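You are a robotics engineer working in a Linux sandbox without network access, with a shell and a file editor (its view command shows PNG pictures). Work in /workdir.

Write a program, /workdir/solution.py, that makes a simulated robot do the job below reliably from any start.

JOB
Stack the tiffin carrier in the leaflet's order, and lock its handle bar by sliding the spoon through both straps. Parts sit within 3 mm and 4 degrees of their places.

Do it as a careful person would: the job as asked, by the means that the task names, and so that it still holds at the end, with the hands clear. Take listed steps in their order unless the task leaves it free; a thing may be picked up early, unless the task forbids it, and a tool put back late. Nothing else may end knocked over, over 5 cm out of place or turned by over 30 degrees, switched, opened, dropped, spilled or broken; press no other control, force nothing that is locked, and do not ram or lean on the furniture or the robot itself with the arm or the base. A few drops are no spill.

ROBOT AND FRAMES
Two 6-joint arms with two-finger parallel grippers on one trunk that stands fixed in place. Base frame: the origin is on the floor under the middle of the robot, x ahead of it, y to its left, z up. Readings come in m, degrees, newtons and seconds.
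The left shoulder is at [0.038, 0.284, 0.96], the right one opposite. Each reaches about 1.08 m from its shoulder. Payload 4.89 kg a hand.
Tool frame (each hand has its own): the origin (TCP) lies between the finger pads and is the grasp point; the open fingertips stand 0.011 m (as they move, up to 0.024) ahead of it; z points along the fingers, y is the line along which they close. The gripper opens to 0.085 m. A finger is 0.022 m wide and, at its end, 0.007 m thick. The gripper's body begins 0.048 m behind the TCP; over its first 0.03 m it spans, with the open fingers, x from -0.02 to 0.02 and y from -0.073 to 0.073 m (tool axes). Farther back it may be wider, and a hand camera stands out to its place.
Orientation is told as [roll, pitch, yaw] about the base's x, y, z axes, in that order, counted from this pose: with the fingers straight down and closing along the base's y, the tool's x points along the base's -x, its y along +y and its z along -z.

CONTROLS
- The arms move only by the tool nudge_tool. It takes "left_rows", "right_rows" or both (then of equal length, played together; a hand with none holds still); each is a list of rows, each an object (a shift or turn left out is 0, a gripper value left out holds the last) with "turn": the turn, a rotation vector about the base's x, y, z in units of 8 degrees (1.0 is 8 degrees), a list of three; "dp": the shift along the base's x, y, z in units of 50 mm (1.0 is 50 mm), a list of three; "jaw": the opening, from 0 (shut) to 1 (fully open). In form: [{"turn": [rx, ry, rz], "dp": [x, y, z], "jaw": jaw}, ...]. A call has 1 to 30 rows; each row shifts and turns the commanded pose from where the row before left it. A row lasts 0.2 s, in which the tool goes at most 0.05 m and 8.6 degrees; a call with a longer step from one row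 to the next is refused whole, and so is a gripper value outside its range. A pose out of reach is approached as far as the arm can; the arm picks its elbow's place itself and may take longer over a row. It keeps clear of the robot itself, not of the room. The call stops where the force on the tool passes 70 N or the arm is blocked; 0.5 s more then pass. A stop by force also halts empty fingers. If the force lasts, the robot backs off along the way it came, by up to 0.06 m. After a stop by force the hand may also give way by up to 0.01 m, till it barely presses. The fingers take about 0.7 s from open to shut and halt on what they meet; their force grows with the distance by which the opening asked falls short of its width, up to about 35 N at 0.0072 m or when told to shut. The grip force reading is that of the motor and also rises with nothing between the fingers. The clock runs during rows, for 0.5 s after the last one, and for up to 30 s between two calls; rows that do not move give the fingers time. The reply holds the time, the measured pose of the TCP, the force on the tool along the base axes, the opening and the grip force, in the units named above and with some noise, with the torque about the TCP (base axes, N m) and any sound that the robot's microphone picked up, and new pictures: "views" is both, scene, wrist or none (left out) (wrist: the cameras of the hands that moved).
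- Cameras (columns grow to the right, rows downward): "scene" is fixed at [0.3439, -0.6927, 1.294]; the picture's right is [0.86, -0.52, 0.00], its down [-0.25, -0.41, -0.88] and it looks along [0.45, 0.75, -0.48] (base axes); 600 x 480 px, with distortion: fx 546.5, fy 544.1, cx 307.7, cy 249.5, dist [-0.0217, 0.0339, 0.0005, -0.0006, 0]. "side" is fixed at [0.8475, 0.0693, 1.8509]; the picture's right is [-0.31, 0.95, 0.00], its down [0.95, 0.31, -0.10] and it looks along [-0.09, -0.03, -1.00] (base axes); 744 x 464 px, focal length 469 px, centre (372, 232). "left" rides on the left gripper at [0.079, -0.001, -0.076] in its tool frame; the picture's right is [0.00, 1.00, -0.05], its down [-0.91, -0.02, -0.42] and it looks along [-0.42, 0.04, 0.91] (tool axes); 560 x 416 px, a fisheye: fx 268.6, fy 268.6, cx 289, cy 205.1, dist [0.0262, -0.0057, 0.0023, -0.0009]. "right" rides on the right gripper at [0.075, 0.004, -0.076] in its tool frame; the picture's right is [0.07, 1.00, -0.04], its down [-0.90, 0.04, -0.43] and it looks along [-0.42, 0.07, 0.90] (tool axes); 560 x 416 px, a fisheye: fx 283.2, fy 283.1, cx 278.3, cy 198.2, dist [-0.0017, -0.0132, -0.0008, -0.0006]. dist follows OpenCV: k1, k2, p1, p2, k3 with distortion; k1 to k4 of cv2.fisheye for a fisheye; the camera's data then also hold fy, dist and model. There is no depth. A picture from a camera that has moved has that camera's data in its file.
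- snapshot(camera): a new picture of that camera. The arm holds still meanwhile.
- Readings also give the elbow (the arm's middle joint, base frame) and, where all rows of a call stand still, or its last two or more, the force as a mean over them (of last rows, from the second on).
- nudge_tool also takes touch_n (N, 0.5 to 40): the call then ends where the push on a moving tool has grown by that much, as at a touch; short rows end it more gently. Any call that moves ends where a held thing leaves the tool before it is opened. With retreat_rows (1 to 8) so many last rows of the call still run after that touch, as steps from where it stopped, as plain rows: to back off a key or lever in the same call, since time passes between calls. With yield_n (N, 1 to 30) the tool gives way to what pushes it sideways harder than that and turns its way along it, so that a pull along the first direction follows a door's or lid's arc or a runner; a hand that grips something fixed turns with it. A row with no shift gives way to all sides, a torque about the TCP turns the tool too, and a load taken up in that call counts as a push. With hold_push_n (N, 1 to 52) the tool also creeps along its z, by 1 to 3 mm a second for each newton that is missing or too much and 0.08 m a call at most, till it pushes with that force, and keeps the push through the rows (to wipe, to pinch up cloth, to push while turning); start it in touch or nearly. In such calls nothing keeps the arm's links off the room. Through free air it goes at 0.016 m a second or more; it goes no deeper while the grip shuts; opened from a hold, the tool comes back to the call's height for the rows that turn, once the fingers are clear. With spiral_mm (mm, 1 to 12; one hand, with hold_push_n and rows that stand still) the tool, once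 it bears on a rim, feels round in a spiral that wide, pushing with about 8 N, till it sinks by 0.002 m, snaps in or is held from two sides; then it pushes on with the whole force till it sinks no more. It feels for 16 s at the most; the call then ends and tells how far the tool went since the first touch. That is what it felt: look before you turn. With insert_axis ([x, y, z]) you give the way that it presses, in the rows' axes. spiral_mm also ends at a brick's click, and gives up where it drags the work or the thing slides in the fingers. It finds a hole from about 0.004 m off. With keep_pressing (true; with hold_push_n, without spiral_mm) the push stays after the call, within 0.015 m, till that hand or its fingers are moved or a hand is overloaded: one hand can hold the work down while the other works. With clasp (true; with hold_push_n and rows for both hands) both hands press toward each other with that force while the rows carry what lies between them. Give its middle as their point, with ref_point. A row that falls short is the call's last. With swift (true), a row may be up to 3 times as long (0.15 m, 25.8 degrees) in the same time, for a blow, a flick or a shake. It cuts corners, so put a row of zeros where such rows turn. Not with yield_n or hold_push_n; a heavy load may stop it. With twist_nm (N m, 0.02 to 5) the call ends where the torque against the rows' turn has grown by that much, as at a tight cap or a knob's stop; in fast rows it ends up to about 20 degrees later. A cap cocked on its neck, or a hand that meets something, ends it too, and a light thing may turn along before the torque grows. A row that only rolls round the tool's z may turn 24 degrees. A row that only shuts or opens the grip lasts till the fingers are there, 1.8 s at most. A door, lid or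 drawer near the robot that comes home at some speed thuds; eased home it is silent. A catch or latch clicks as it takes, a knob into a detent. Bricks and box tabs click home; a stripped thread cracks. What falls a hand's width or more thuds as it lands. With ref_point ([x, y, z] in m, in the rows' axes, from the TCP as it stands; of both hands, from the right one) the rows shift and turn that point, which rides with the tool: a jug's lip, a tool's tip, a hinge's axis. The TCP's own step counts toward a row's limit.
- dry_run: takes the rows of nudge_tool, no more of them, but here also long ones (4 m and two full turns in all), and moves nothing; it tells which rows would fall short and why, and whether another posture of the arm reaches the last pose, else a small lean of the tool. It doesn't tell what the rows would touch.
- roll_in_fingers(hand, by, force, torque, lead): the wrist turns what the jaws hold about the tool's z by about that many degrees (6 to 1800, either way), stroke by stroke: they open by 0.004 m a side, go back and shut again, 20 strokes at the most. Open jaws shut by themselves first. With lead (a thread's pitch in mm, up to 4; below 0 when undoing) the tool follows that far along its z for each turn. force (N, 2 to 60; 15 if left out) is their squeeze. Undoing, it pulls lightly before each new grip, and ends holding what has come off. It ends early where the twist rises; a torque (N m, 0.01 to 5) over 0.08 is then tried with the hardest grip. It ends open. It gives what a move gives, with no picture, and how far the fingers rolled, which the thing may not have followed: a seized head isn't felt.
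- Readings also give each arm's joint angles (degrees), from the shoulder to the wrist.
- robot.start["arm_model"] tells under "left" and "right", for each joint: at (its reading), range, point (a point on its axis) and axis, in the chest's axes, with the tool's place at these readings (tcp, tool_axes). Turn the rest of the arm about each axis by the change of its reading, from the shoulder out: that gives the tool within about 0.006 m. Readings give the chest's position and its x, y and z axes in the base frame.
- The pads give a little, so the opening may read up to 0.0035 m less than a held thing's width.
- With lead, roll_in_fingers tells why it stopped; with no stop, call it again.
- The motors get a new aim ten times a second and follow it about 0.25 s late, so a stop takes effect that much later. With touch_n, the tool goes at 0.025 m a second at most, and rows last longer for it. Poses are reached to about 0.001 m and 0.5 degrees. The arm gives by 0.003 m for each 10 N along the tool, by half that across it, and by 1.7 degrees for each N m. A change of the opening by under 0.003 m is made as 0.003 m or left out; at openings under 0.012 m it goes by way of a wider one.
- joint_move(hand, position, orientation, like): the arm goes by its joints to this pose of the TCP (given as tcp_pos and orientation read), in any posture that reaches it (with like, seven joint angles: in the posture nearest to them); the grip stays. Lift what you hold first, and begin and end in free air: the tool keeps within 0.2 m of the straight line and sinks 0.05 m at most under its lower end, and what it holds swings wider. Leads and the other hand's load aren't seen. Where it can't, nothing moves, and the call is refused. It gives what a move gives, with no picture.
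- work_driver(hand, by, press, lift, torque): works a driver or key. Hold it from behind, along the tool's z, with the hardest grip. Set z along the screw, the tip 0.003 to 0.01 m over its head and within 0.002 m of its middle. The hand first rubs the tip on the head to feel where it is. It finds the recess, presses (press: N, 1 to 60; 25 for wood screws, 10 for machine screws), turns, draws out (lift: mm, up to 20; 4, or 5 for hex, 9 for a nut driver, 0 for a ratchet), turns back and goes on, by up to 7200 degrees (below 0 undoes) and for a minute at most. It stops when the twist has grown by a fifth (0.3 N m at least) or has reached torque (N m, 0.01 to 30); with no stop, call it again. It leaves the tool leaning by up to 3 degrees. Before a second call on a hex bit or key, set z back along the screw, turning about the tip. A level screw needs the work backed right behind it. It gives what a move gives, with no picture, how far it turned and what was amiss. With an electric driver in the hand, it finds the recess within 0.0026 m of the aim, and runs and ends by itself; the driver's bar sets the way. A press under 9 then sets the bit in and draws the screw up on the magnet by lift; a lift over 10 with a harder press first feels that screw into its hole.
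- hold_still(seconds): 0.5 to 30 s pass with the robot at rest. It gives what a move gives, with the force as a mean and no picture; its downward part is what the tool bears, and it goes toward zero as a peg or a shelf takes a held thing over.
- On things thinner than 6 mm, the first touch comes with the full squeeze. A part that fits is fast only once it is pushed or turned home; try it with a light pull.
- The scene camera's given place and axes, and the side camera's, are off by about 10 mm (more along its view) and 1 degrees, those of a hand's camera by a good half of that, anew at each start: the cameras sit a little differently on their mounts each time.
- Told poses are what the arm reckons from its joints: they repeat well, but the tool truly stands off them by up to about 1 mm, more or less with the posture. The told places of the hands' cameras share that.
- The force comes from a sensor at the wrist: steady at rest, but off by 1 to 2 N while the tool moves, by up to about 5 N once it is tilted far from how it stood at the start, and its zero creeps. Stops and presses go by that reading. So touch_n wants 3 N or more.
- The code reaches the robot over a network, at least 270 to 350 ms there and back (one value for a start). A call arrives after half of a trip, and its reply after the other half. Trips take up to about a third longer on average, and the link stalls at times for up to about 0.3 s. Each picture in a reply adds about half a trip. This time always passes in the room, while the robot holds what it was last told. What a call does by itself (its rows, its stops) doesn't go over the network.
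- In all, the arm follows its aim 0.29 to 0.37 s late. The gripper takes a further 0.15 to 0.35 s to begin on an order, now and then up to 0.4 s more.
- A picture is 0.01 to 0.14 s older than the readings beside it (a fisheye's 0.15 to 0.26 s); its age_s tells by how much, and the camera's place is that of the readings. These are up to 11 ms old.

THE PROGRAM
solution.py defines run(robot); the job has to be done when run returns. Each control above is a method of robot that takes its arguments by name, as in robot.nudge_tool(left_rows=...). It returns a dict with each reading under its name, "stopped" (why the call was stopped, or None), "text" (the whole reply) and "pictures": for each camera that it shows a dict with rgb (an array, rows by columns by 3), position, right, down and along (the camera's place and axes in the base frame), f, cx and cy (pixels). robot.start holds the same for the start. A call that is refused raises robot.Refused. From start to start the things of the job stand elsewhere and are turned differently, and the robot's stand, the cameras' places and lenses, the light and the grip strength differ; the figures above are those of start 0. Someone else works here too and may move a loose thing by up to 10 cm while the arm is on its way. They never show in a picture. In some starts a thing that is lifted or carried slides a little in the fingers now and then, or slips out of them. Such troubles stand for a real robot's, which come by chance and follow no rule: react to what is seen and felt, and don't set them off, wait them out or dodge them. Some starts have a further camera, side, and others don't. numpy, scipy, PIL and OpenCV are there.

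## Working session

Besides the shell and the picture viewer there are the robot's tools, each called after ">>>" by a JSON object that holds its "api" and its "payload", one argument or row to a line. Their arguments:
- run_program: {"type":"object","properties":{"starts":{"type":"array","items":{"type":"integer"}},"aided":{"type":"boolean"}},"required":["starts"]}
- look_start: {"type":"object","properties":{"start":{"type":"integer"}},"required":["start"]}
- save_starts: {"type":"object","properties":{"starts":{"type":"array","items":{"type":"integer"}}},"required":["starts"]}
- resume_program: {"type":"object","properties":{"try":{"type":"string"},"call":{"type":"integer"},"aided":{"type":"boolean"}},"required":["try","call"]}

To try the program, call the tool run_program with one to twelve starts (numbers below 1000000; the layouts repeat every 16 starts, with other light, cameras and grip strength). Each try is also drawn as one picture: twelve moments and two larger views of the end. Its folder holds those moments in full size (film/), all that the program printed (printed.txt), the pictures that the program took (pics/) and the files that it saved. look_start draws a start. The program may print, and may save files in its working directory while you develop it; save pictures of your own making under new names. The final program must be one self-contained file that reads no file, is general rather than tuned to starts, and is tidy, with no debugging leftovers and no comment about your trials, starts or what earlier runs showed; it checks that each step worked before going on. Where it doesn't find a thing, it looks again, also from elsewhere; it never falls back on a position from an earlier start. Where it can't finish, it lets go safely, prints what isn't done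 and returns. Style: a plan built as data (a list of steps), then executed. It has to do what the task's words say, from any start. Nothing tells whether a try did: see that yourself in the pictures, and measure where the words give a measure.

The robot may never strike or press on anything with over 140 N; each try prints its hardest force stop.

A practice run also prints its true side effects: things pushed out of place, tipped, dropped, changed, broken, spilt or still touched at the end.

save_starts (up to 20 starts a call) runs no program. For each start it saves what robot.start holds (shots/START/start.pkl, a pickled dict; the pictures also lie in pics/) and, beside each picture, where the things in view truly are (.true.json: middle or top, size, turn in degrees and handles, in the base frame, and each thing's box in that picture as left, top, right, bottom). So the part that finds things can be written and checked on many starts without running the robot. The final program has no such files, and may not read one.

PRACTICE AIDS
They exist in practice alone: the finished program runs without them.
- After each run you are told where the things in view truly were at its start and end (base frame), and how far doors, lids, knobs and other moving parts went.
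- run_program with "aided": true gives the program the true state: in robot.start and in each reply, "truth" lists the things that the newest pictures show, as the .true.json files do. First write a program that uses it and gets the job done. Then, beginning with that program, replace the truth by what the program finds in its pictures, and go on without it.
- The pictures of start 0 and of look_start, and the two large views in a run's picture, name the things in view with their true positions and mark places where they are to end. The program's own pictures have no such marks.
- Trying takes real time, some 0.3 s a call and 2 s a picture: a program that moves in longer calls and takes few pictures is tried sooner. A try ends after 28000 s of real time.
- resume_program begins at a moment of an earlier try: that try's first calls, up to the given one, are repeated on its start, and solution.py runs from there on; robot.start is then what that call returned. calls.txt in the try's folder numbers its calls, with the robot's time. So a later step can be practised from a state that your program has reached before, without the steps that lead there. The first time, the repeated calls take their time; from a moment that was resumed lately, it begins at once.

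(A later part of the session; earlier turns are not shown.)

>>> {"api": "run_program", "payload": {
  "starts": [224,225,226,227,228,229,230,231,232,235,237,239],
  "aided": true
}}

```text
start 224: the program ran to its end; ended at 714 s after 315 calls; force stops 0; side effects: none; picture: runs/023_start224/film.png
truly, at the start (base frame, m): tiffin carrier frame middle [0.748, 0.074, 0.842], turned 179.0 degrees; tomato rice tier middle [0.641, 0.178, 0.766], turned -81.0 degrees; divider plate middle [0.877, 0.23, 0.75], turned -90.0 degrees; lemon rice tier middle [0.741, -0.207, 0.766], turned -96.0 degrees; divider plate middle [0.844, 0.38, 0.75], turned -149.0 degrees; green beans tier middle [0.673, -0.095, 0.766], turned -20.0 degrees; divider plate middle [0.887, 0.057, 0.75], turned 178.0 degrees; curd rice tier middle [0.628, 0.368, 0.766], turned 33.0 degrees; tiffin carrier lid middle [0.913, -0.072, 0.756], turned 101.0 degrees; handle bar middle [0.726, 0.354, 0.762], turned 93.0 degrees; locking spoon middle [0.857, -0.336, 0.767], turned -153.0 degrees
truly, at the end (base frame, m): tiffin carrier frame middle [0.751, 0.069, 0.842], turned -90.0 degrees; tomato rice tier middle [0.751, 0.069, 0.769], turned -140.0 degrees; divider plate middle [0.751, 0.069, 0.825], turned -119.0 degrees; lemon rice tier middle [0.751, 0.069, 0.806], turned 8.0 degrees; divider plate middle [0.751, 0.07, 0.862], turned 152.0 degrees; green beans tier middle [0.751, 0.069, 0.844], turned 39.0 degrees; divider plate middle [0.751, 0.069, 0.788], turned 178.0 degrees; curd rice tier middle [0.751, 0.069, 0.881], turned -26.0 degrees; tiffin carrier lid middle [0.751, 0.07, 0.908], turned 176.0 degrees; handle bar middle [0.751, 0.069, 0.937],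 turned 90.0 degrees; locking spoon middle [0.751, 0.055, 0.924], turned -91.0 degrees
The tiffin carrier is stacked and locked.

start 225: the program ran to its end; ended at 1127 s after 489 calls; force stops 0; side effects: none; picture: runs/023_start225/film.png
truly, at the start (base frame, m): tiffin carrier frame middle [0.821, 0.096, 0.847], turned -94.0 degrees; tomato rice tier middle [0.702, -0.045, 0.77], turned 3.0 degrees; divider plate middle [0.849, 0.237, 0.753], turned -101.0 degrees; lemon rice tier middle [0.664, 0.314, 0.77], turned -165.0 degrees; divider plate middle [0.89, 0.359, 0.753], turned -164.0 degrees; green beans tier middle [0.664, 0.086, 0.77], turned -130.0 degrees; divider plate middle [0.839, -0.051, 0.753], turned -12.0 degrees; curd rice tier middle [0.634, -0.214, 0.77], turned 42.0 degrees; tiffin carrier lid middle [0.837, -0.198, 0.76], turned -91.0 degrees; handle bar middle [0.847, 0.509, 0.765], turned 171.0 degrees; locking spoon middle [0.819, -0.322, 0.772], turned 157.0 degrees; wooden spoon rest middle [0.821, -0.323, 0.759], turned 157.0 degrees
truly, at the end (base frame, m): tiffin carrier frame middle [0.758, 0.05, 0.847], turned -91.0 degrees; tomato rice tier middle [0.758, 0.051, 0.773], turned 44.0 degrees; divider plate middle [0.758, 0.051, 0.829], turned -134.0 degrees; lemon rice tier middle [0.758, 0.05, 0.811], turned 120.0 degrees; divider plate middle [0.758, 0.05, 0.867], turned 136.0 degrees; green beans tier middle [0.759, 0.05, 0.848], turned 170.0 degrees; divider plate middle [0.758, 0.051, 0.792], turned 18.0 degrees; curd rice tier middle [0.758, 0.052, 0.886], turned 114.0 degrees; tiffin carrier lid middle [0.757, 0.052, 0.913], turned -31.0 degrees; handle bar middle [0.759, 0.05,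 0.943], turned 90.0 degrees; locking spoon middle [0.757, 0.036, 0.93], turned -90.0 degrees
Could not stack the fourth tier: the frame is not where it was.
Could not stack the fourth tier: the tier slipped out of the fingers.
Could not stack the fourth tier: the frame is not where it was.
Could not slide the spoon through both straps: too little of the spoon stands out of the fingers.
The tiffin carrier is stacked and locked.

start 226: the program ran to its end; ended at 780 s after 345 calls; force stops 0; side effects: none; picture: runs/023_start226/film.png
truly, at the start (base frame, m): tiffin carrier frame middle [0.85, 0.128, 0.839], turned 164.0 degrees; tomato rice tier middle [0.706, -0.027, 0.762], turned 14.0 degrees; divider plate middle [0.828, 0.265, 0.745], turned -161.0 degrees; lemon rice tier middle [0.639, 0.339, 0.762], turned -111.0 degrees; divider plate middle [0.815, 0.38, 0.745], turned -70.0 degrees; green beans tier middle [0.649, 0.164, 0.762], turned 25.0 degrees; divider plate middle [0.877, -0.063, 0.745], turned 179.0 degrees; curd rice tier middle [0.671, -0.165, 0.762], turned 90.0 degrees; tiffin carrier lid middle [0.929, -0.164, 0.752], turned 161.0 degrees; handle bar middle [0.748, 0.465, 0.757], turned -156.0 degrees; locking spoon middle [0.9, -0.31, 0.762], turned -151.0 degrees
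truly, at the end (base frame, m): tiffin carrier frame middle [0.739, 0.091, 0.839], turned 90.0 degrees; tomato rice tier middle [0.74, 0.091, 0.765], turned 27.0 degrees; divider plate middle [0.74, 0.091, 0.784], turned -176.0 degrees; lemon rice tier middle [0.739, 0.091, 0.803], turned 173.0 degrees; divider plate middle [0.739, 0.091, 0.86], turned -131.0 degrees; green beans tier middle [0.74, 0.091, 0.841], turned -33.0 degrees; divider plate middle [0.74, 0.092, 0.822], turned -121.0 degrees; curd rice tier middle [0.74, 0.092, 0.879], turned 150.0 degrees; tiffin carrier lid middle [0.739, 0.092, 0.906], turned -138.0 degrees; handle bar middle [0.74, 0.091, 0.936], turned 90.0 degrees; locking spoon middle [0.74, 0.076, 0.922], turned -91.0 degrees
Could not stack the third tier: the tier slipped out of the fingers.
The tiffin carrier is stacked and locked.

start 227: the program ran to its end; ended at 669 s after 293 calls; force stops 0; side effects: none; picture: runs/023_start227/film.png
truly, at the start (base frame, m): tiffin carrier frame middle [0.717, 0.094, 0.843], turned -90.0 degrees; tomato rice tier middle [0.743, 0.423, 0.767], turned -148.0 degrees; divider plate middle [0.885, 0.267, 0.75], turned 17.0 degrees; lemon rice tier middle [0.733, -0.126, 0.767], turned 172.0 degrees; divider plate middle [0.915, 0.385, 0.75], turned -86.0 degrees; green beans tier middle [0.695, 0.298, 0.767], turned 107.0 degrees; divider plate middle [0.887, -0.101, 0.75], turned -86.0 degrees; curd rice tier middle [0.878, 0.069, 0.767], turned 168.0 degrees; tiffin carrier lid middle [0.971, -0.228, 0.757], turned -99.0 degrees; handle bar middle [1.022, 0.508, 0.762], turned -60.0 degrees; locking spoon middle [0.812, -0.333, 0.767], turned 150.0 degrees
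truly, at the end (base frame, m): tiffin carrier frame middle [0.717, 0.094, 0.843], turned -90.0 degrees; tomato rice tier middle [0.718, 0.094, 0.77], turned 109.0 degrees; divider plate middle [0.717, 0.094, 0.788], turned -13.0 degrees; lemon rice tier middle [0.718, 0.094, 0.807], turned -128.0 degrees; divider plate middle [0.717, 0.093, 0.864], turned -146.0 degrees; green beans tier middle [0.718, 0.094, 0.845], turned 33.0 degrees; divider plate middle [0.718, 0.095, 0.826], turned -56.0 degrees; curd rice tier middle [0.718, 0.094, 0.883], turned 94.0 degrees; tiffin carrier lid middle [0.717, 0.094, 0.91], turned -39.0 degrees; handle bar middle [0.717, 0.093, 0.939], turned -89.0 degrees; locking spoon middle [0.718, 0.077, 0.926], turned -89.0 degrees
The tiffin carrier is stacked and locked.

start 228: the program ran to its end; ended at 681 s after 306 calls; force stops 0; side effects: none; picture: runs/023_start228/film.png
truly, at the start (base frame, m): tiffin carrier frame middle [0.826, 0.041, 0.835], turned -104.0 degrees; tomato rice tier middle [0.751, -0.18, 0.759], turned -119.0 degrees; divider plate middle [0.882, 0.214, 0.743], turned 27.0 degrees; lemon rice tier middle [0.706, 0.317, 0.759], turned 80.0 degrees; divider plate middle [0.815, 0.352, 0.743], turned 9.0 degrees; green beans tier middle [0.754, 0.22, 0.759], turned -98.0 degrees; divider plate middle [0.93, -0.107, 0.743], turned -74.0 degrees; curd rice tier middle [0.721, -0.005, 0.759], turned -98.0 degrees; tiffin carrier lid middle [0.897, -0.23, 0.749], turned -85.0 degrees; handle bar middle [0.694, 0.439, 0.755], turned -1.0 degrees; locking spoon middle [0.81, -0.338, 0.759], turned -177.0 degrees; wooden spoon rest middle [0.812, -0.333, 0.748], turned -167.0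 degrees
truly, at the end (base frame, m): tiffin carrier frame middle [0.72, 0.111, 0.835], turned -90.0 degrees; tomato rice tier middle [0.721, 0.111, 0.762], turned -46.0 degrees; divider plate middle [0.721, 0.11, 0.781], turned -4.0 degrees; lemon rice tier middle [0.721, 0.111, 0.8], turned 20.0 degrees; divider plate middle [0.721, 0.111, 0.818], turned -36.0 degrees; green beans tier middle [0.721, 0.112, 0.837], turned -172.0 degrees; divider plate middle [0.72, 0.112, 0.856], turned -30.0 degrees; curd rice tier middle [0.721, 0.111, 0.875], turned -144.0 degrees; tiffin carrier lid middle [0.72, 0.112, 0.902], turned -25.0 degrees; handle bar middle [0.721, 0.111, 0.931], turned -90.0 degrees; locking spoon middle [0.721, 0.096, 0.918], turned -90.0 degrees
The tiffin carrier is stacked and locked.

start 229: the program ran to its end; ended at 700 s after 311 calls; force stops 0; side effects: none; picture: runs/023_start229/film.png
truly, at the start (base frame, m): tiffin carrier frame middle [0.91, 0.048, 0.834], turned 166.0 degrees; tomato rice tier middle [0.661, -0.235, 0.755], turned -93.0 degrees; divider plate middle [0.879, 0.235, 0.737], turned -92.0 degrees; lemon rice tier middle [0.691, -0.12, 0.755], turned -75.0 degrees; divider plate middle [0.798, 0.404, 0.737], turned -93.0 degrees; green beans tier middle [0.716, 0.227, 0.755], turned 46.0 degrees; divider plate middle [0.894, -0.107, 0.737], turned -102.0 degrees; curd rice tier middle [0.766, 0.092, 0.755], turned 43.0 degrees; tiffin carrier lid middle [0.915, -0.273, 0.744], turned -104.0 degrees; handle bar middle [0.912, 0.553, 0.75], turned 138.0 degrees; locking spoon middle [0.792, -0.387, 0.756], turned -161.0 degrees; wooden spoon rest middle [0.793, -0.386, 0.743], turned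 -161.0 degrees
truly, at the end (base frame, m): tiffin carrier frame middle [0.79, -0.019, 0.834], turned 90.0 degrees; tomato rice tier middle [0.79, -0.019, 0.758], turned -51.0 degrees; divider plate middle [0.79, -0.02, 0.816], turned -122.0 degrees; lemon rice tier middle [0.791, -0.02, 0.797], turned -17.0 degrees; divider plate middle [0.79, -0.02, 0.855], turned -153.0 degrees; green beans tier middle [0.791, -0.019, 0.836], turned -29.0 degrees; divider plate middle [0.79, -0.019, 0.777], turned -72.0 degrees; curd rice tier middle [0.791, -0.019, 0.875], turned 44.0 degrees; tiffin carrier lid middle [0.791, -0.018, 0.903], turned -44.0 degrees; handle bar middle [0.791, -0.019, 0.934], turned 90.0 degrees; locking spoon middle [0.79, -0.034, 0.92], turned -91.0 degrees
The tiffin carrier is stacked and locked.

start 230: the program ran to its end; ended at 782 s after 363 calls; force stops 0; side effects: none; picture: runs/023_start230/film.png
truly, at the start (base frame, m): tiffin carrier frame middle [0.915, 0.117, 0.842], turned 174.0 degrees; tomato rice tier middle [0.805, -0.029, 0.765], turned -135.0 degrees; divider plate middle [0.721, 0.289, 0.748], turned -86.0 degrees; lemon rice tier middle [0.661, 0.113, 0.765], turned 87.0 degrees; divider plate middle [0.89, 0.346, 0.748], turned -122.0 degrees; green beans tier middle [0.821, -0.428, 0.765], turned 48.0 degrees; divider plate middle [0.927, -0.082, 0.748], turned -107.0 degrees; curd rice tier middle [0.651, 0.469, 0.765], turned -22.0 degrees; tiffin carrier lid middle [0.907, -0.199, 0.755], turned 118.0 degrees; handle bar middle [0.883, 0.463, 0.76], turned -2.0 degrees; locking spoon middle [0.725, -0.246, 0.764], turned -148.0 degrees; wooden spoon rest middle [0.732, -0.243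, 0.753], turned -166.0 degrees
truly, at the end (base frame, m): tiffin carrier frame middle [0.702, -0.101, 0.842], turned 90.0 degrees; tomato rice tier middle [0.701, -0.101, 0.768], turned -46.0 degrees; divider plate middle [0.702, -0.101, 0.824], turned -117.0 degrees; lemon rice tier middle [0.702, -0.102, 0.806], turned 27.0 degrees; divider plate middle [0.702, -0.102, 0.862], turned 178.0 degrees; green beans tier middle [0.701, -0.101, 0.843], turned 138.0 degrees; divider plate middle [0.702, -0.101, 0.787], turned -46.0 degrees; curd rice tier middle [0.703, -0.101, 0.881], turned -96.0 degrees; tiffin carrier lid middle [0.702, -0.1, 0.908], turned 179.0 degrees; handle bar middle [0.702, -0.101, 0.938], turned -90.0 degrees; locking spoon middle [0.702, -0.116, 0.925], turned -90.0 degrees; wooden spoon rest middle [0.732, -0.243, 0.753], turned -166.0 degrees
Could not stand the frame within reach: the frame is not where it was.
The tiffin carrier is stacked and locked.

start 231: the program ran to its end; ended at 653 s after 296 calls; force stops 0; side effects: none; picture: runs/023_start231/film.png
truly, at the start (base frame, m): tiffin carrier frame middle [0.724, -0.031, 0.846], turned 99.0 degrees; tomato rice tier middle [0.728, 0.124, 0.767], turned -17.0 degrees; divider plate middle [0.858, 0.047, 0.75], turned 98.0 degrees; lemon rice tier middle [0.691, 0.31, 0.767], turned -108.0 degrees; divider plate middle [0.899, 0.225, 0.75], turned 42.0 degrees; green beans tier middle [0.667, -0.276, 0.767], turned 103.0 degrees; divider plate middle [0.89, -0.076, 0.75], turned -37.0 degrees; curd rice tier middle [0.758, -0.18, 0.767], turned 0.0 degrees; tiffin carrier lid middle [0.925, -0.204, 0.757], turned 11.0 degrees; handle bar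 middle [0.769, 0.44, 0.762], turned -80.0 degrees; locking spoon middle [0.73, -0.396, 0.766], turned -162.0 degrees; wooden spoon rest middle [0.732, -0.395, 0.755], turned -162.0 degrees
truly, at the end (base frame, m): tiffin carrier frame middle [0.724, -0.031, 0.846], turned 99.0 degrees; tomato rice tier middle [0.724, -0.032, 0.77], turned -24.0 degrees; divider plate middle [0.724, -0.031, 0.789], turned 92.0 degrees; lemon rice tier middle [0.724, -0.03, 0.809], turned -174.0 degrees; divider plate middle [0.724, -0.031, 0.867], turned 5.0 degrees; green beans tier middle [0.724, -0.031, 0.847], turned -175.0 degrees; divider plate middle [0.725, -0.03, 0.828], turned -15.0 degrees; curd rice tier middle [0.725, -0.031, 0.886], turned 84.0 degrees; tiffin carrier lid middle [0.725, -0.03, 0.914], turned 80.0 degrees; handle bar middle [0.724, -0.031, 0.944], turned -81.0 degrees; locking spoon middle [0.726, -0.046, 0.931], turned -81.0 degrees; wooden spoon rest middle [0.732, -0.396, 0.755], turned -162.0 degrees
The tiffin carrier is stacked and locked.

start 232: the program ran to its end; ended at 697 s after 320 calls; force stops 0; side effects: none; picture: runs/023_start232/film.png
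truly, at the start (base frame, m): tiffin carrier frame middle [0.803, 0.132, 0.85], turned -100.0 degrees; tomato rice tier middle [0.699, -0.191, 0.772], turned -144.0 degrees; divider plate middle [0.934, 0.306, 0.755], turned 18.0 degrees; lemon rice tier middle [0.942, 0.104, 0.772], turned 2.0 degrees; divider plate middle [0.952, 0.448, 0.755], turned -72.0 degrees; green beans tier middle [0.69, 0.031, 0.772], turned 156.0 degrees; divider plate middle [0.822, -0.048, 0.755], turned 80.0 degrees; curd rice tier middle [0.771, 0.273, 0.772], turned -106.0 degrees; tiffin carrier lid middle [0.982, -0.157, 0.762], turned 169.0 degrees; handle bar middle [0.748, 0.423, 0.767], turned 39.0 degrees; locking spoon middle [0.882, -0.31, 0.773], turned -175.0 degrees; wooden spoon rest middle [0.884, -0.31, 0.761], turned -175.0 degrees
truly, at the end (base frame, m): tiffin carrier frame middle [0.728, 0.101, 0.85], turned -91.0 degrees; tomato rice tier middle [0.729, 0.102, 0.775], turned -86.0 degrees; divider plate middle [0.729, 0.101, 0.833], turned -28.0 degrees; lemon rice tier middle [0.729, 0.101, 0.814], turned 2.0 degrees; divider plate middle [0.728, 0.101, 0.871], turned -132.0 degrees; green beans tier middle [0.728, 0.102, 0.852], turned 171.0 degrees; divider plate middle [0.729, 0.101, 0.794], turned 95.0 degrees; curd rice tier middle [0.728, 0.101, 0.891], turned -134.0 degrees; tiffin carrier lid middle [0.729, 0.103, 0.918], turned -117.0 degrees; handle bar middle [0.728, 0.101, 0.948], turned -91.0 degrees; locking spoon middle [0.728, 0.086, 0.935], turned -91.0 degrees
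The tiffin carrier is stacked and locked.

start 235: the program ran to its end; ended at 935 s after 412 calls; force stops 0; side effects: none; picture: runs/023_start235/film.png
truly, at the start (base frame, m): tiffin carrier frame middle [0.853, -0.057, 0.834], turned -23.0 degrees; tomato rice tier middle [0.76, -0.293, 0.757], turned 73.0 degrees; divider plate middle [0.83, 0.213, 0.74], turned 170.0 degrees; lemon rice tier middle [0.684, 0.274, 0.757], turned -47.0 degrees; divider plate middle [0.969, 0.258, 0.74], turned 118.0 degrees; green beans tier middle [0.679, 0.126, 0.757], turned -163.0 degrees; divider plate middle [0.911, -0.219, 0.74], turned 81.0 degrees; curd rice tier middle [0.693, -0.055, 0.757], turned -87.0 degrees; tiffin carrier lid middle [0.9, -0.35, 0.747], turned -84.0 degrees; handle bar middle [0.826, 0.368, 0.752], turned 104.0 degrees; locking spoon middle [0.861, -0.445, 0.756], turned 174.0 degrees
truly, at the end (base frame, m): tiffin carrier frame middle [0.8, -0.002, 0.834], turned 90.0 degrees; tomato rice tier middle [0.8, -0.001, 0.76], turned 146.0 degrees; divider plate middle [0.8, -0.002, 0.778], turned 141.0 degrees; lemon rice tier middle [0.8, -0.002, 0.798], turned -108.0 degrees; divider plate middle [0.801, -0.002, 0.855], turned 73.0 degrees; green beans tier middle [0.801, -0.002, 0.836], turned 136.0 degrees; divider plate middle [0.8, -0.001, 0.817], turned 113.0 degrees; curd rice tier middle [0.801, -0.001, 0.874], turned -42.0 degrees; tiffin carrier lid middle [0.8, 0.0, 0.902], turned -8.0 degrees; handle bar middle [0.8, -0.002, 0.931], turned 90.0 degrees; locking spoon middle [0.8, -0.016, 0.918], turned -90.0 degrees
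Could not stack the first tier: the tier is not where it was.
Could not put the handle bar over the straps: the handle bar slipped out of the fingers.
Could not slide the spoon through both straps: the spoon slipped out of the fingers.
The tiffin carrier is stacked and locked.

start 237: the program ran to its end; ended at 1106 s after 473 calls; force stops 0; side effects: none; picture: runs/023_start237/film.png
truly, at the start (base frame, m): tiffin carrier frame middle [0.754, 0.057, 0.837], turned -17.0 degrees; tomato rice tier middle [0.751, 0.405, 0.762], turned 166.0 degrees; divider plate middle [0.92, 0.17, 0.746], turned 133.0 degrees; lemon rice tier middle [0.803, -0.093, 0.762], turned 121.0 degrees; divider plate middle [0.937, 0.441, 0.746], turned 7.0 degrees; green beans tier middle [0.715, 0.235, 0.762], turned -72.0 degrees; divider plate middle [0.953, -0.075, 0.746], turned 149.0 degrees; curd rice tier middle [0.801, -0.224, 0.762], turned 143.0 degrees; tiffin carrier lid middle [0.917, -0.247, 0.752], turned -60.0 degrees; handle bar middle [0.813, 0.535, 0.757], turned 17.0 degrees; locking spoon middle [0.908, -0.338, 0.764], turned 92.0 degrees; wooden spoon rest middle [0.936, -0.334, 0.752], turned 173.0 degrees
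truly, at the end (base frame, m): tiffin carrier frame middle [0.75, 0.061, 0.837], turned -90.0 degrees; tomato rice tier middle [0.75, 0.061, 0.765], turned 75.0 degrees; divider plate middle [0.75, 0.061, 0.783], turned 103.0 degrees; lemon rice tier middle [0.751, 0.062, 0.802], turned 151.0 degrees; divider plate middle [0.75, 0.061, 0.856], turned -53.0 degrees; green beans tier middle [0.751, 0.062, 0.838], turned -145.0 degrees; divider plate middle [0.751, 0.062, 0.82], turned 179.0 degrees; curd rice tier middle [0.751, 0.062, 0.875], turned -157.0 degrees; tiffin carrier lid middle [0.751, 0.062, 0.902], turned -1.0 degrees; handle bar middle [0.751, 0.062, 0.93], turned -89.0 degrees; locking spoon middle [0.89, -0.09, 0.743], turned 93.0 degrees
Could not slide the spoon through both straps: no grip brings the spoon to its place.
Could not slide the spoon through both straps: no grip brings the spoon to its place.
Could not slide the spoon through both straps: no grip brings the spoon to its place.
Could not slide the spoon through both straps: no grip brings the spoon to its place.
Could not slide the spoon through both straps: no grip brings the spoon to its place.
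Not done: slide the spoon through both straps; push the spoon home; take the hands clear.

start 239: the program ran to its end; ended at 906 s after 409 calls; force stops 0; side effects: none; picture: runs/023_start239/film.png
truly, at the start (base frame, m): tiffin carrier frame middle [0.854, -0.123, 0.84], turned 42.0 degrees; tomato rice tier middle [0.674, -0.065, 0.762], turned -88.0 degrees; divider plate middle [0.917, 0.073, 0.745], turned -86.0 degrees; lemon rice tier middle [0.676, -0.378, 0.762], turned 146.0 degrees; divider plate middle [0.837, 0.236, 0.745], turned -53.0 degrees; green beans tier middle [0.659, -0.2, 0.762], turned 90.0 degrees; divider plate middle [0.858, -0.256, 0.745], turned -114.0 degrees; curd rice tier middle [0.66, 0.097, 0.762], turned 0.0 degrees; tiffin carrier lid middle [0.867, -0.391, 0.751], turned -165.0 degrees; handle bar middle [0.715, 0.31, 0.757], turned 159.0 degrees; locking spoon middle [0.811, -0.55, 0.763], turned -173.0 degrees
truly, at the end (base frame, m): tiffin carrier frame middle [0.802, 0.0, 0.84], turned 89.0 degrees; tomato rice tier middle [0.801, 0.0, 0.765], turned -74.0 degrees; divider plate middle [0.802, -0.001, 0.784], turned -164.0 degrees; lemon rice tier middle [0.801, 0.0, 0.803], turned -141.0 degrees; divider plate middle [0.801, 0.0, 0.822], turned -83.0 degrees; green beans tier middle [0.801, 0.0, 0.842], turned 147.0 degrees; divider plate middle [0.802, 0.0, 0.861], turned -70.0 degrees; curd rice tier middle [0.802, -0.001, 0.881], turned -45.0 degrees; tiffin carrier lid middle [0.802, 0.0, 0.909], turned -90.0 degrees; handle bar middle [0.801, -0.001, 0.939], turned 90.0 degrees; locking spoon middle [0.802, -0.016, 0.925], turned -89.0 degrees
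Could not stack the first tier: the tier is not where it was.
Could not slide the spoon through both straps: the spoon does not lie in the fingers as it should.
The tiffin carrier is stacked and locked.
```

```bash
cd /workdir/dev && grep -n -E "thread_spoon|relocate|TROUBLE|take |recover|free_spoon" ../runs/023_start237/log.txt | cut -c1-170 | head -60; echo; grep -n -E "TROUBLE|STOP" ../runs/023_start225/log.txt ../runs/023_start239/log.txt ../runs/023_start235/log.txt ../runs/023_start226/log.txt ../runs/023_start230/log.txt | cut -c1-220
```

```text
3:   98 free_spoon
4:   98 relocate spoon 
5:   98 take spoon right lean0 
13:  126 relocate frame 
14:  126 take frame left lean0 
23:  160 take tier left lean0 
37:  208 take divider plate left lean0 
50:  262 take tier right lean0 
65:  313 relocate divider plate 
66:  313 take divider plate right lean16 
72:  346 take divider plate right lean0 
85:  392 take tier left lean0 
99:  441 take divider plate left lean0 
114:  496 take tier right lean0 
128:  546 take lid right lean0 
142:  593 take handle bar left lean0 
155:  651 thread_spoon
157:  659 relocate spoon 
158:  659 take spoon right lean8 
165:  684   TROUBLE thread_spoon no grip brings the spoon to its place
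166:  684 recover
169:  749 thread_spoon
171:  763 relocate spoon 
172:  763 take spoon right lean8 
179:  788   TROUBLE thread_spoon no grip brings the spoon to its place
180:  788 recover
183:  854 thread_spoon
185:  867 relocate spoon 
186:  867 take spoon right lean8 
193:  892   TROUBLE thread_spoon no grip brings the spoon to its place
194:  892 recover
197:  958 thread_spoon
199:  971 relocate spoon 
200:  971 take spoon right lean8 
207:  996   TROUBLE thread_spoon no grip brings the spoon to its place
208:  996 recover
211: 1061 thread_spoon
213: 1075 relocate spoon 
214: 1075 take spoon right lean8 
221: 1100   TROUBLE thread_spoon no grip brings the spoon to its place

../runs/023_start225/log.txt:115:  470   TROUBLE stack the frame is not where it was
../runs/023_start225/log.txt:126:  574   STOP right stopped in row 8 (right hand): the held thing left the tool; the commanded pose is now the measured one [] [-0.5, 0.4, -0.7]
../runs/023_start225/log.txt:127:  574   TROUBLE stack the tier slipped out of the fingers
../runs/023_start225/log.txt:140:  671   TROUBLE stack the frame is not where it was
../runs/023_start225/log.txt:200:  941   TROUBLE thread_spoon too little of the spoon stands out of the fingers
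../runs/023_start239/log.txt:17:  131   TROUBLE take the tier is not where it was
../runs/023_start239/log.txt:18:  131   TROUBLE stack the tier is not where it was
../runs/023_start239/log.txt:175:  724   TROUBLE thread_spoon the spoon does not lie in the fingers as it should
../runs/023_start235/log.txt:17:  134   TROUBLE take the tier is not where it was
../runs/023_start235/log.txt:18:  134   TROUBLE stack the tier is not where it was
../runs/023_start235/log.txt:142:  617   STOP left stopped in row 7 (left hand): the held thing left the tool; the commanded pose is now the measured one [] [-0.5, -0.6, -0.9]
../runs/023_start235/log.txt:143:  617   TROUBLE stack the handle bar slipped out of the fingers
../runs/023_start235/log.txt:168:  768   STOP right stopped in row 23 (right hand): the held thing left the tool; the commanded pose is now the measured one ['heard: thud'] [0.5, 0.4, -0.9]
../runs/023_start235/log.txt:169:  768   TROUBLE thread_spoon the spoon slipped out of the fingers
../runs/023_start226/log.txt:76:  351   STOP left stopped in row 8 (left hand): the held thing left the tool; the commanded pose is now the measured one [] [-0.3, 0.6, -0.2]
../runs/023_start226/log.txt:77:  351   TROUBLE stack the tier slipped out of the fingers
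../runs/023_start230/log.txt:13:  123   TROUBLE relocate the frame is not where it was
../runs/023_start230/log.txt:14:  123   TROUBLE stand_frame the frame is not where it was
```

View /workdir/runs/023_start237/film.png

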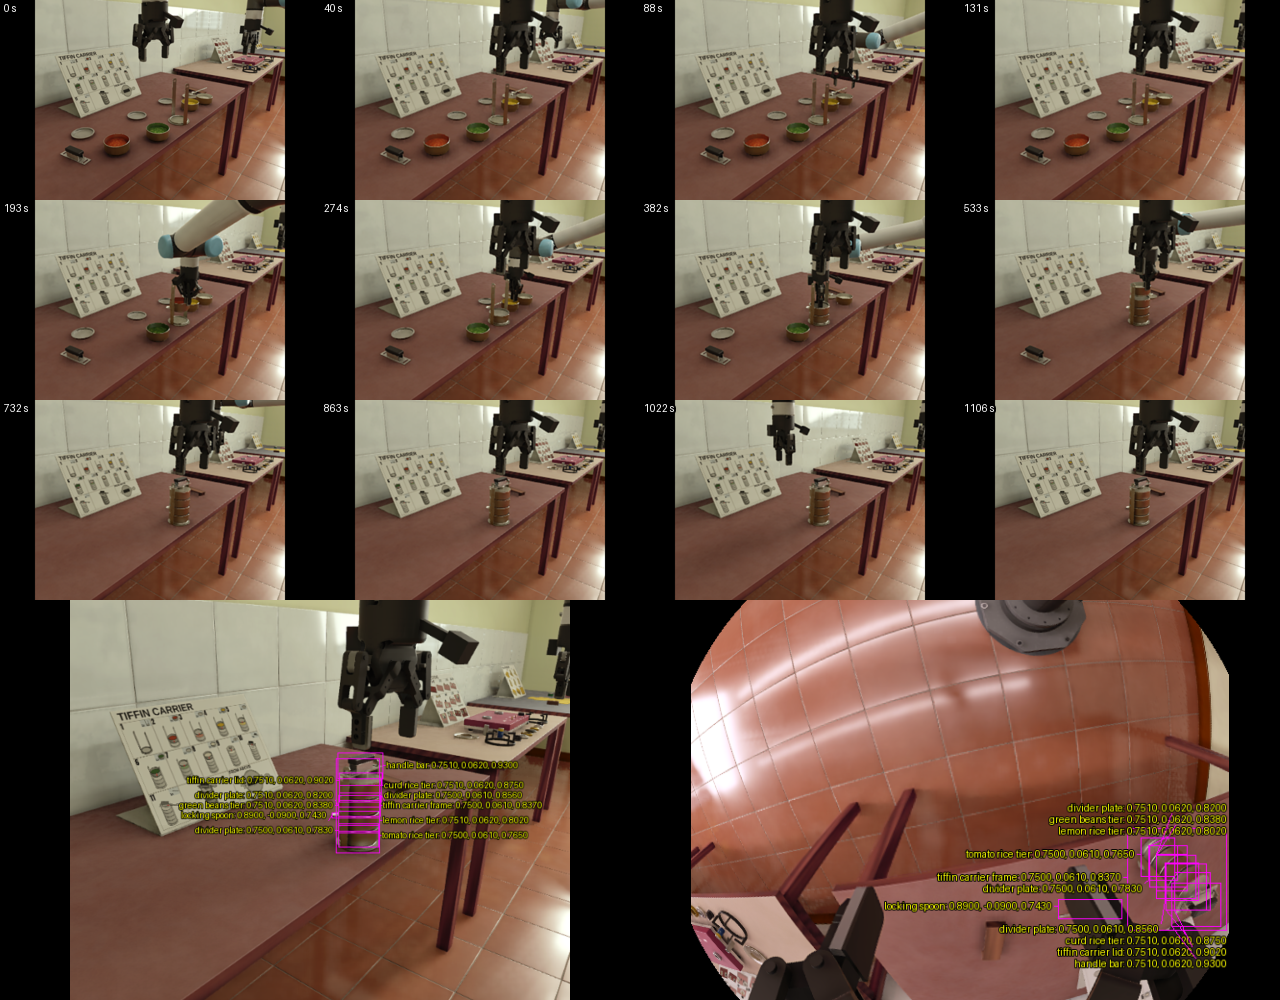

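```bash
cd /workdir/dev && ./L 023_start225 440 800; echo ...; ./L 023_start225 890 945; echo; ./L 023_start239 680 730
```

```text
 444 fit45 follow_pile frame [50] sup 0.73 [0.6 0.3 0.0] [0.0 0.0 -0.1] err [0.7 1.0 0.4] yaw 0.3 
 444 fit46 is_seated plate [50] sup 0.93 [-0.4 -0.5 0.4] [-0.0 -0.1 0.0] err [0.3 0.5 0.7] tilt 0.1/0
 444 is_seated True [-0.4 -0.5 0.4]
 444 stack tier
 444 take tier right lean0 
 452 fit47 locate tier [51] sup 0.81 [-0.3 0.2 0.0] err [0.1 0.4 0.8] 
 458 lower False [-0.2 0.5 0.1]
 460 open_to 3.6
 463 fit48 hold tier [52] sup 0.73 [0.0 0.1 -0.8] [-0.3 0.2 0.0] err [0.7 -0.0 -0.4] tilt 0.2/0
 470 fit49 hold tier [53] sup 0.67 [0.3 1.0 -0.8] [0.8 -0.2 -0.0] err [0.5 0.2 -0.6] tilt 0.8/1
 470 fit50 follow_pile frame [53] sup 0.47 [-0.4 -0.2 0.0] [0.0 0.0 -0.5] err [0.3 0.8 0.4] yaw -0.2 
 470 TROUBLE stack the frame is not where it was
 470 recover
 481 lower True [0.5 -0.3 -1.7]
 481 let_go right
 485 overview 
 549 fit51 follow_pile frame [66] sup 0.72 [-0.2 0.1 0.0] err [0.5 1.1 0.4] yaw 0.3 
 549 stack tier
 549 take tier right lean0 
 564 fit52 locate tier [67] sup 0.86 [1.0 1.2 0.0] err [1.0 -0.3 0.8] 
 570 lower False [0.4 0.1 0.7]
 572 open_to 3.2
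 574 STOP right stopped in row 8 (right hand): the held thing left the tool; the commanded pose is now the measured one [] [-0.5, 0.4, -0.7]
 574 TROUBLE stack the tier slipped out of the fingers
 574 recover
 574 let_go right
 578 overview 
 642 fit53 follow_pile frame [80] sup 0.73 [0.2 0.1 0.0] err [0.7 1.2 0.4] yaw 0.3 
 642 stack tier
 642 take tier right lean0 
 657 fit54 locate tier [81] sup 0.79 [1.0 1.0 0.0] err [0.5 0.0 0.8] 
 663 lower False [0.1 -0.5 0.9]
 664 open_to 3.2
 667 fit55 hold tier [82] sup 0.90 [0.3 -0.0 -1.9] [-0.2 -0.5 -0.0] err [0.6 -0.4 -0.6] tilt 0.4/0
 671 fit56 hold tier [83] sup 0.69 [0.2 0.5 -0.2] [0.0 -0.3 0.0] err [0.3 0.2 -0.5] tilt 0.5/1
 671 fit57 follow_pile frame [83] sup 0.47 [-0.8 -0.1 0.0] [0.0 0.0 0.1] err [-0.1 1.1 0.4] yaw 0.4 
 671 TROUBLE stack the frame is not where it was
 671 recover
 682 lower True [-0.3 0.6 -1.7]
 682 let_go right
 686 overview 
 751 fit58 follow_pile frame [96] sup 0.72 [-0.0 0.3 0.0] [0.0 0.0 0.1] err [0.7 1.4 0.4] yaw 0.3 
 751 stack tier
 751 take tier right lean0 
 767 fit59 locate tier [97] sup 0.82 [1.4 0.5 0.0] err [0.9 0.5 0.8] 
 772 lower False [0.6 0.1 -0.2]
 774 open_to 3.6
 776 fit60 hold tier [98] sup 0.91 [-0.3 -0.5 -0.7] [-0.3 -0.4 -0.0] err [0.9 0.2 -0.1] tilt 0.5/0
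 782 fit61 hold tier [99] sup 0.73 [0.3 0.6 -0.5] [0.2 0.0 0.0] err [0.5 0.6 -1.3] tilt 0.2/1
 782 fit62 follow_pile frame [99] sup 0.48 [-0.5 -0.5 0.0] [0.0 0.0 -0.1] err [0.1 1.0 0.4] yaw 0.2 
 788 fit63 hold tier [100] sup 0.84 [-0.1 -0.3 0.2] [-0.0 0.1 -0.0] err [1.0 -0.1 -1.4] tilt 0.3/1
 794 settle [-0.6 0.2 -0.1]
 797 lower True [0.0 0.7 -1.4]
 797 let_go right
...
 895 lower True [0.3 -0.0 0.4]
 895 let_go left
 903 fit77 follow_pile frame [110] sup 0.69 [-0.2 0.3 0.0] [0.0 0.0 -0.3] err [0.4 0.9 0.4] yaw 0.3 
 903 fit78 is_seated bar [110] sup 0.66 [-0.2 -0.6 -0.1] [0.8 -0.1 -0.3] err [-0.9 0.0 0.3] yaw -0.9 tilt 0.9/0
 903 is_seated True [-0.2 -0.6 -0.1]
 903 thread_spoon
 911 fit79 follow_pile frame [111] sup 0.71 [0.2 -0.7 0.0] err [0.5 0.2 0.4] yaw 0.4 
 911 take spoon right lean0 
 916 fit80 locate spoon [112] sup 0.89 [1.3 -0.6 -0.3] [0.0 0.0 1.0] err [1.8 -1.1 -1.6] tilt 0.0/1
 922 lower False [-0.7 0.6 -1.0]
 925 open_to 8.3
 935 fit81 hold spoon [113] sup 0.67 [-0.1 -7.6 0.0] err [0.3 0.2 -2.0] yaw 0.2 tilt 0.1/0
 935 fit82 watch lid [114] sup 0.66 [0.0 1.1 0.1] err [0.9 0.5 1.1] 
 935 watch True
 935 fit83 hold spoon [114] sup 0.65 [0.0 1.0 1.7] [-0.1 0.0 -0.0] err [0.3 1.2 0.8] yaw 0.2 tilt 0.2/0
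 938 fit84 hold spoon [115] sup 0.62 [-0.0 -1.7 0.0] err [-0.1 -0.5 -0.2] yaw 0.2 tilt 0.2/0
 941 TROUBLE thread_spoon too little of the spoon stands out of the fingers
 941 recover

 682 fit70 follow_pile frame [80] sup 0.69 [-0.3 -0.5 0.0] [0.0 0.0 -1.0] err [-0.2 -1.6 0.8] yaw 0.8 
 682 take spoon right lean0 
 687 fit71 locate spoon [81] sup 0.91 [1.8 1.8 -0.1] [0.0 0.0 1.2] err [1.3 -0.2 -1.8] yaw 0.2 tilt 0.0/1
 693 lower False [0.7 0.2 0.1]
 697 open_to 8.8
 708 fit72 hold spoon [82] sup 0.76 [-0.0 -0.4 -0.0] err [-0.5 0.8 -1.7] yaw -0.3 tilt 0.3/0
 708 fit73 watch lid [83] sup 0.73 [0.0 0.6 -1.0] err [-0.3 -0.4 -0.8] 
 708 watch True
 708 fit74 hold spoon [83] sup 0.74 [-0.0 0.1 2.2] [-0.9 0.0 -0.0] err [-0.5 0.9 0.5] yaw -0.3 tilt 0.7/0
 713 fit75 hold spoon [84] sup 0.57 [-0.0 -1.3 -0.0] err [0.2 -0.3 0.5] yaw -0.4 tilt 0.3/1
 713 fit76 watch lid [85] sup 0.74 [-0.0 -0.1 -0.9] err [-0.3 -0.5 -0.8] 
 713 watch True
 713 fit77 hold spoon [85] sup 0.72 [0.0 0.2 0.4] [-0.1 0.0 -0.0] err [0.2 -0.1 0.9] yaw -0.4 tilt 0.3/1
 720 fit78 hold spoon [86] sup 0.27 [-0.0 -0.7 -0.0] err [0.9 -1.1 0.6] yaw -0.5 tilt 0.2/0
 724 TROUBLE thread_spoon the spoon does not lie in the fingers as it should
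 724 recover
```

```bash
cd /workdir/dev && cat t23.py | head -40; cat reg.py; cat ../src/c_fit.py | sed -n 60,149p
```

```text
from tr import *
ims=[]
for run,ks in eval(sys.argv[1]):
    T=Trace(run)
    for i in ks:
        P,V,f=T.fit(i,True); v=V[0]
        pts=[p.edges(v).placed(p.pose).points for p in P]; pts=[q[~T.S.hidden(v.eye.p,q)&v.shows(v.project(q))] for q in pts]
        ims.append(draw(v,pts,box=eval(sys.argv[2]),zoom=float(sys.argv[3])))
mont(ims,int(sys.argv[4]),'/workdir/dev/m1.png',1.0)
"re-run recorded fits: reg.py runs 'setup code' [filter]"
from tr import *
import collections
np.set_printoptions(precision=1)
exec(sys.argv[2])
S=collections.defaultdict(list); bad=[]
for f in sorted(glob.glob(f'/workdir/runs/{sys.argv[1]}*/trace.pkl')):
    run=f.split('/')[-2]; T=Trace(run); sc=T.S
    for i,f in enumerate(T.fits):
        who,kind=f['who'],f['state'][f['parts'][0]][0].split()[-1]
        if len(sys.argv)>3 and not eval(sys.argv[3]): continue
        P,V,f=T.fit(i); p=P[0]
        if who=='check_hold':
            g=bool(f['spread'][1])*(0.25 if p.shape.period else 1.0); f['spread']=(3,g,5,2*g,3,.2*g); f['k']=dict(tries=120)
        m,s=sc.match(P,V,f['spread'],f['pivot'] and Pose(*f['pivot']),**f['k'])
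        e=terr(Part(p.shape,m*p.pose,p.scale),V[0].truth)
        if abs(e[:3]).max()<8 and abs(e[3])<20:
            S[who,kind].append(np.append(e,s*10))
            if abs(e[:3]).max()>2.6 or s<0.5: bad.append('%s:%d %s %s %.2f %s'%(run[:3]+run[9:],i,who,kind,s,e[:3]))
        elif np.isfinite(e[0]): bad.append('%s:%d %s %s %.2f FALSE'%(run[:3]+run[9:],i,who,kind,s))
for k in sorted(S):
    a=np.array(S[k]); print('%-13s %-5s %3d'%(*k,len(a)),'mean',a.mean(0),'sd',np.round(a.std(0)[:4],2).tolist(),'max',np.abs(a[:,:3]).max(0),'minsup %.2f'%(a[:,4].min()/10))
print('\n'.join(bad))


def agreement(views, outlines):
    """How well the edges in the views run along the outlines, one for each view, from -1 to 1."""
    total, count = 0.0, 10
    for view, outline in zip(views, outlines):
        pixels = view.project(outline.points)
        along = view.project(outline.points + 1e-4 * outline.along) - pixels
        angle = 2 * np.arctan2(along[:, 1], along[:, 0])
        found, seen = sample(view.directions, pixels[:, None])[:, 0], view.shows(pixels)
        total -= (found[:, 0] * np.cos(angle) + found[:, 1] * np.sin(angle)) @ seen
        count += seen.sum()
    return total / count


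class EdgeSearch:
    """The colour steps that a view shows across an outline, within reach pixels of it."""

    STEP, KEPT, REVERSED = 0.5, 4, 0.5

    def __init__(self, view, outline, reach, mount):
        pixels = view.project(outline.points, mount)
        along = view.project(outline.points + 1e-4 * outline.along, mount) - pixels
        along /= np.linalg.norm(along, axis=1, keepdims=True) + 1e-12
        normal = along[:, ::-1] * [1, -1]
        side = ((view.project(outline.points + 1e-4 * outline.outward, mount) - pixels) * normal).sum(1)
        normal[side < 0] *= -1
        offsets = np.arange(-reach - 2.5, reach + 2.6, self.STEP)
        across = pixels[:, None] + offsets[None, :, None] * normal[:, None]
        profile = sum(sample(view.rgb, across + k * along[:, None]) for k in (-1.2, 0, 1.2)) / 3
        slope = ndimage.gaussian_filter1d(profile, 1.2, axis=1, order=1) / self.STEP
        size = np.sqrt((slope ** 2 * [0.6, 0.8, 1.6]).sum(2))
        relative = slope / (profile + 12)
        strength = np.linalg.norm(relative, axis=2)
        metal_ends = 0.6 * relative[..., 0] - relative[..., 2]
        peak = (size >= np.roll(size, 1, 1)) & (size > np.roll(size, -1, 1)) & (np.abs(offsets) <= reach)
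        worth = (peak & view.shows(across)) * strength ** 2 / (strength ** 2 + 0.06 ** 2)
        worth[(side != 0)[:, None] & (metal_ends < 0)] *= self.REVERSED
        best = np.argsort(-worth, axis=1)[:, :self.KEPT].clip(1, len(offsets) - 2)
        rows = np.arange(len(pixels))[:, None]
        before, at, after = size[rows, best - 1], size[rows, best], size[rows, best + 1]
        vertex = np.clip((before - after) / np.minimum(2 * (before + after - 2 * at), -1e-9), -1, 1)
        self.seen = view.shows(pixels)
        self.pixels, self.normal, self.sided = pixels, normal, side != 0
        self.offsets = offsets[best] + vertex * self.STEP
        self.worth = worth[rows, best] * self.seen[:, None]

    def across(self, pixels):
        return ((pixels - self.pixels) * self.normal).sum(1)

    def match(self, across, width):
        """For each point, the way to the likeliest step and how far that step is to be trusted."""
        miss = self.offsets - across[:, None]
        weight = self.worth * np.exp(-0.5 * (miss / width) ** 2)
        rows, best = np.arange(len(miss)), weight.argmax(1)
        return miss[rows, best], weight[rows, best]


class Fit:
    """Fits parameters, starting from zero with the given spreads, so that outlines lie on edges.

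    scene(x) lists (view, outline in the base frame, camera mount or None, swell in pixels).
    """

    def __init__(self, scene, spread, reach=5.0, start=None):
        spread = np.asarray(spread, float)
        free = np.flatnonzero(spread > 0)
        x = np.zeros(len(spread)) if start is None else np.array(start, float)

        def across(x):
            return [search.across(view.project(outline.points, mount)) + swell * search.sided
                    for search, (view, outline, mount, swell) in zip(searches, scene(x))]

        for span, widths in ((reach, np.geomspace(reach * 0.7, 1.2, 6)), (3.0, (1.2, 0.9, 0.7, 0.7))):
            searches = [EdgeSearch(view, outline, span, mount) for view, outline, mount, _ in scene(x)]
            here = np.concatenate(across(x))
            steps = np.diag(spread * 1e-3)[free]
            slopes = np.array([np.concatenate(across(x + step)) - here for step in steps]).reshape(len(free), len(here))
            slopes = slopes.T * 1e3
            for width in widths:
                matches = [search.match(a, width) for search, a in zip(searches, across(x))]
                miss, weight = (np.concatenate(column) for column in zip(*matches))
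                weighted = slopes.T * weight / max(width, 1.0) ** 2
                normal = weighted @ slopes + np.eye(len(free))
                x[free] += spread[free] * np.linalg.solve(normal, weighted @ miss - x[free] / spread[free])
        matches = [search.match(a, 1.0) for search, a in zip(searches, across(x))]
        self.x = x
        self.seen = sum(search.seen.sum() for search in searches)
        self.found = sum(weight.sum() for _, weight in matches)
        self.support = float(self.found / max(self.seen, 20))
```

```bash
cd /workdir/dev && cat tr.py; python t23.py "[('023_start225',(50,57)),('023_start239',(72,78))]" "(0,0,560,416)" 1.2 2
```

```text
from load import *
class Trace:
    def __init__(s,run):
        s.D=D=pickle.load(open(glob.glob(f'/workdir/runs/{run}/trace.pkl')[0],'rb'))
        s.A={h:Arm(Fake(D['start']),h) for h in HANDS}
        s.S=Scene([s.A[h].camera for h in HANDS])
        if 'cal' in D:
            s.S.table,s.S.scale=D['cal']['table'],D['cal']['scale']
            for c,(p,R,w) in zip(s.S.cameras,D['cal']['cams']): c.mount,c.swell=Pose(p,R),w
        s.fits=D['fits']
    def view(s,i):
        who,h,g,p,t=s.D['pics'][i]; v=View(dict(p,rgb=cv2.imdecode(p['rgb'],1)),s.A[h].camera,g); v.truth=t; v.who=who; v.hand=h; return v
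    def fit(s,i,after=False):
        f=s.fits[i]; sh={k.name:k for k in NEEDED}
        s.S.parts=[Part(sh[n],Pose(p,R),s.S.scale) for n,p,R in f['state']]
        V=[s.view(k) for k in f['views']]
        for v,t in zip(V,f['tools']): v.tool=Pose(*t)
        P=[s.S.parts[k] for k in f['parts']]
        if after:
            for p in P: p.pose=Pose(*f['motion'])*p.pose
        return P,V,f
def terr(part,truth):
    k=part.shape.name.split()[-1]
    c=part.pose(UP*(part.shape.height*part.scale/2 if part.shape is not SPOON else -0.002))
    ts=[t for t in truth if t['name'].split()[-1]==k]
    if not ts: return np.full(4,np.nan)
    t=min(ts,key=lambda t:length(c-t['centre']))
    return np.append((c-t['centre'])*1000,wrap(part.pose.yaw-t['yaw'],part.shape.period) if part.shape.period else 0)
if __name__=='__main__':
    # tr.py run 'pics' cols scale | tr.py run f 'fits' cols size
    T=Trace(sys.argv[1])
    if sys.argv[2]=='f':
        ims=[]
        for i in eval(sys.argv[3]):
            P,V,f=T.fit(i,True)
            for v in V:
                pts=[p.edges(v).placed(p.pose).points for p in P]; pts=[q[~T.S.hidden(v.eye.p,q)] for q in pts]
                ims.append(draw(v,pts,zoom=int(sys.argv[5]),pad=25))
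        n=int(sys.argv[5])+1; mont([cv2.copyMakeBorder(i,0,n-i.shape[0],0,n-i.shape[1],0) for i in ims],int(sys.argv[4]),'/workdir/dev/m1.png',1.0)
    else: mont([np.ascontiguousarray(T.view(i).rgb[::-1,::-1,::-1].astype(np.uint8)) for i in eval(sys.argv[2])],int(sys.argv[3]),'/workdir/dev/m1.png',float(sys.argv[4]))
```

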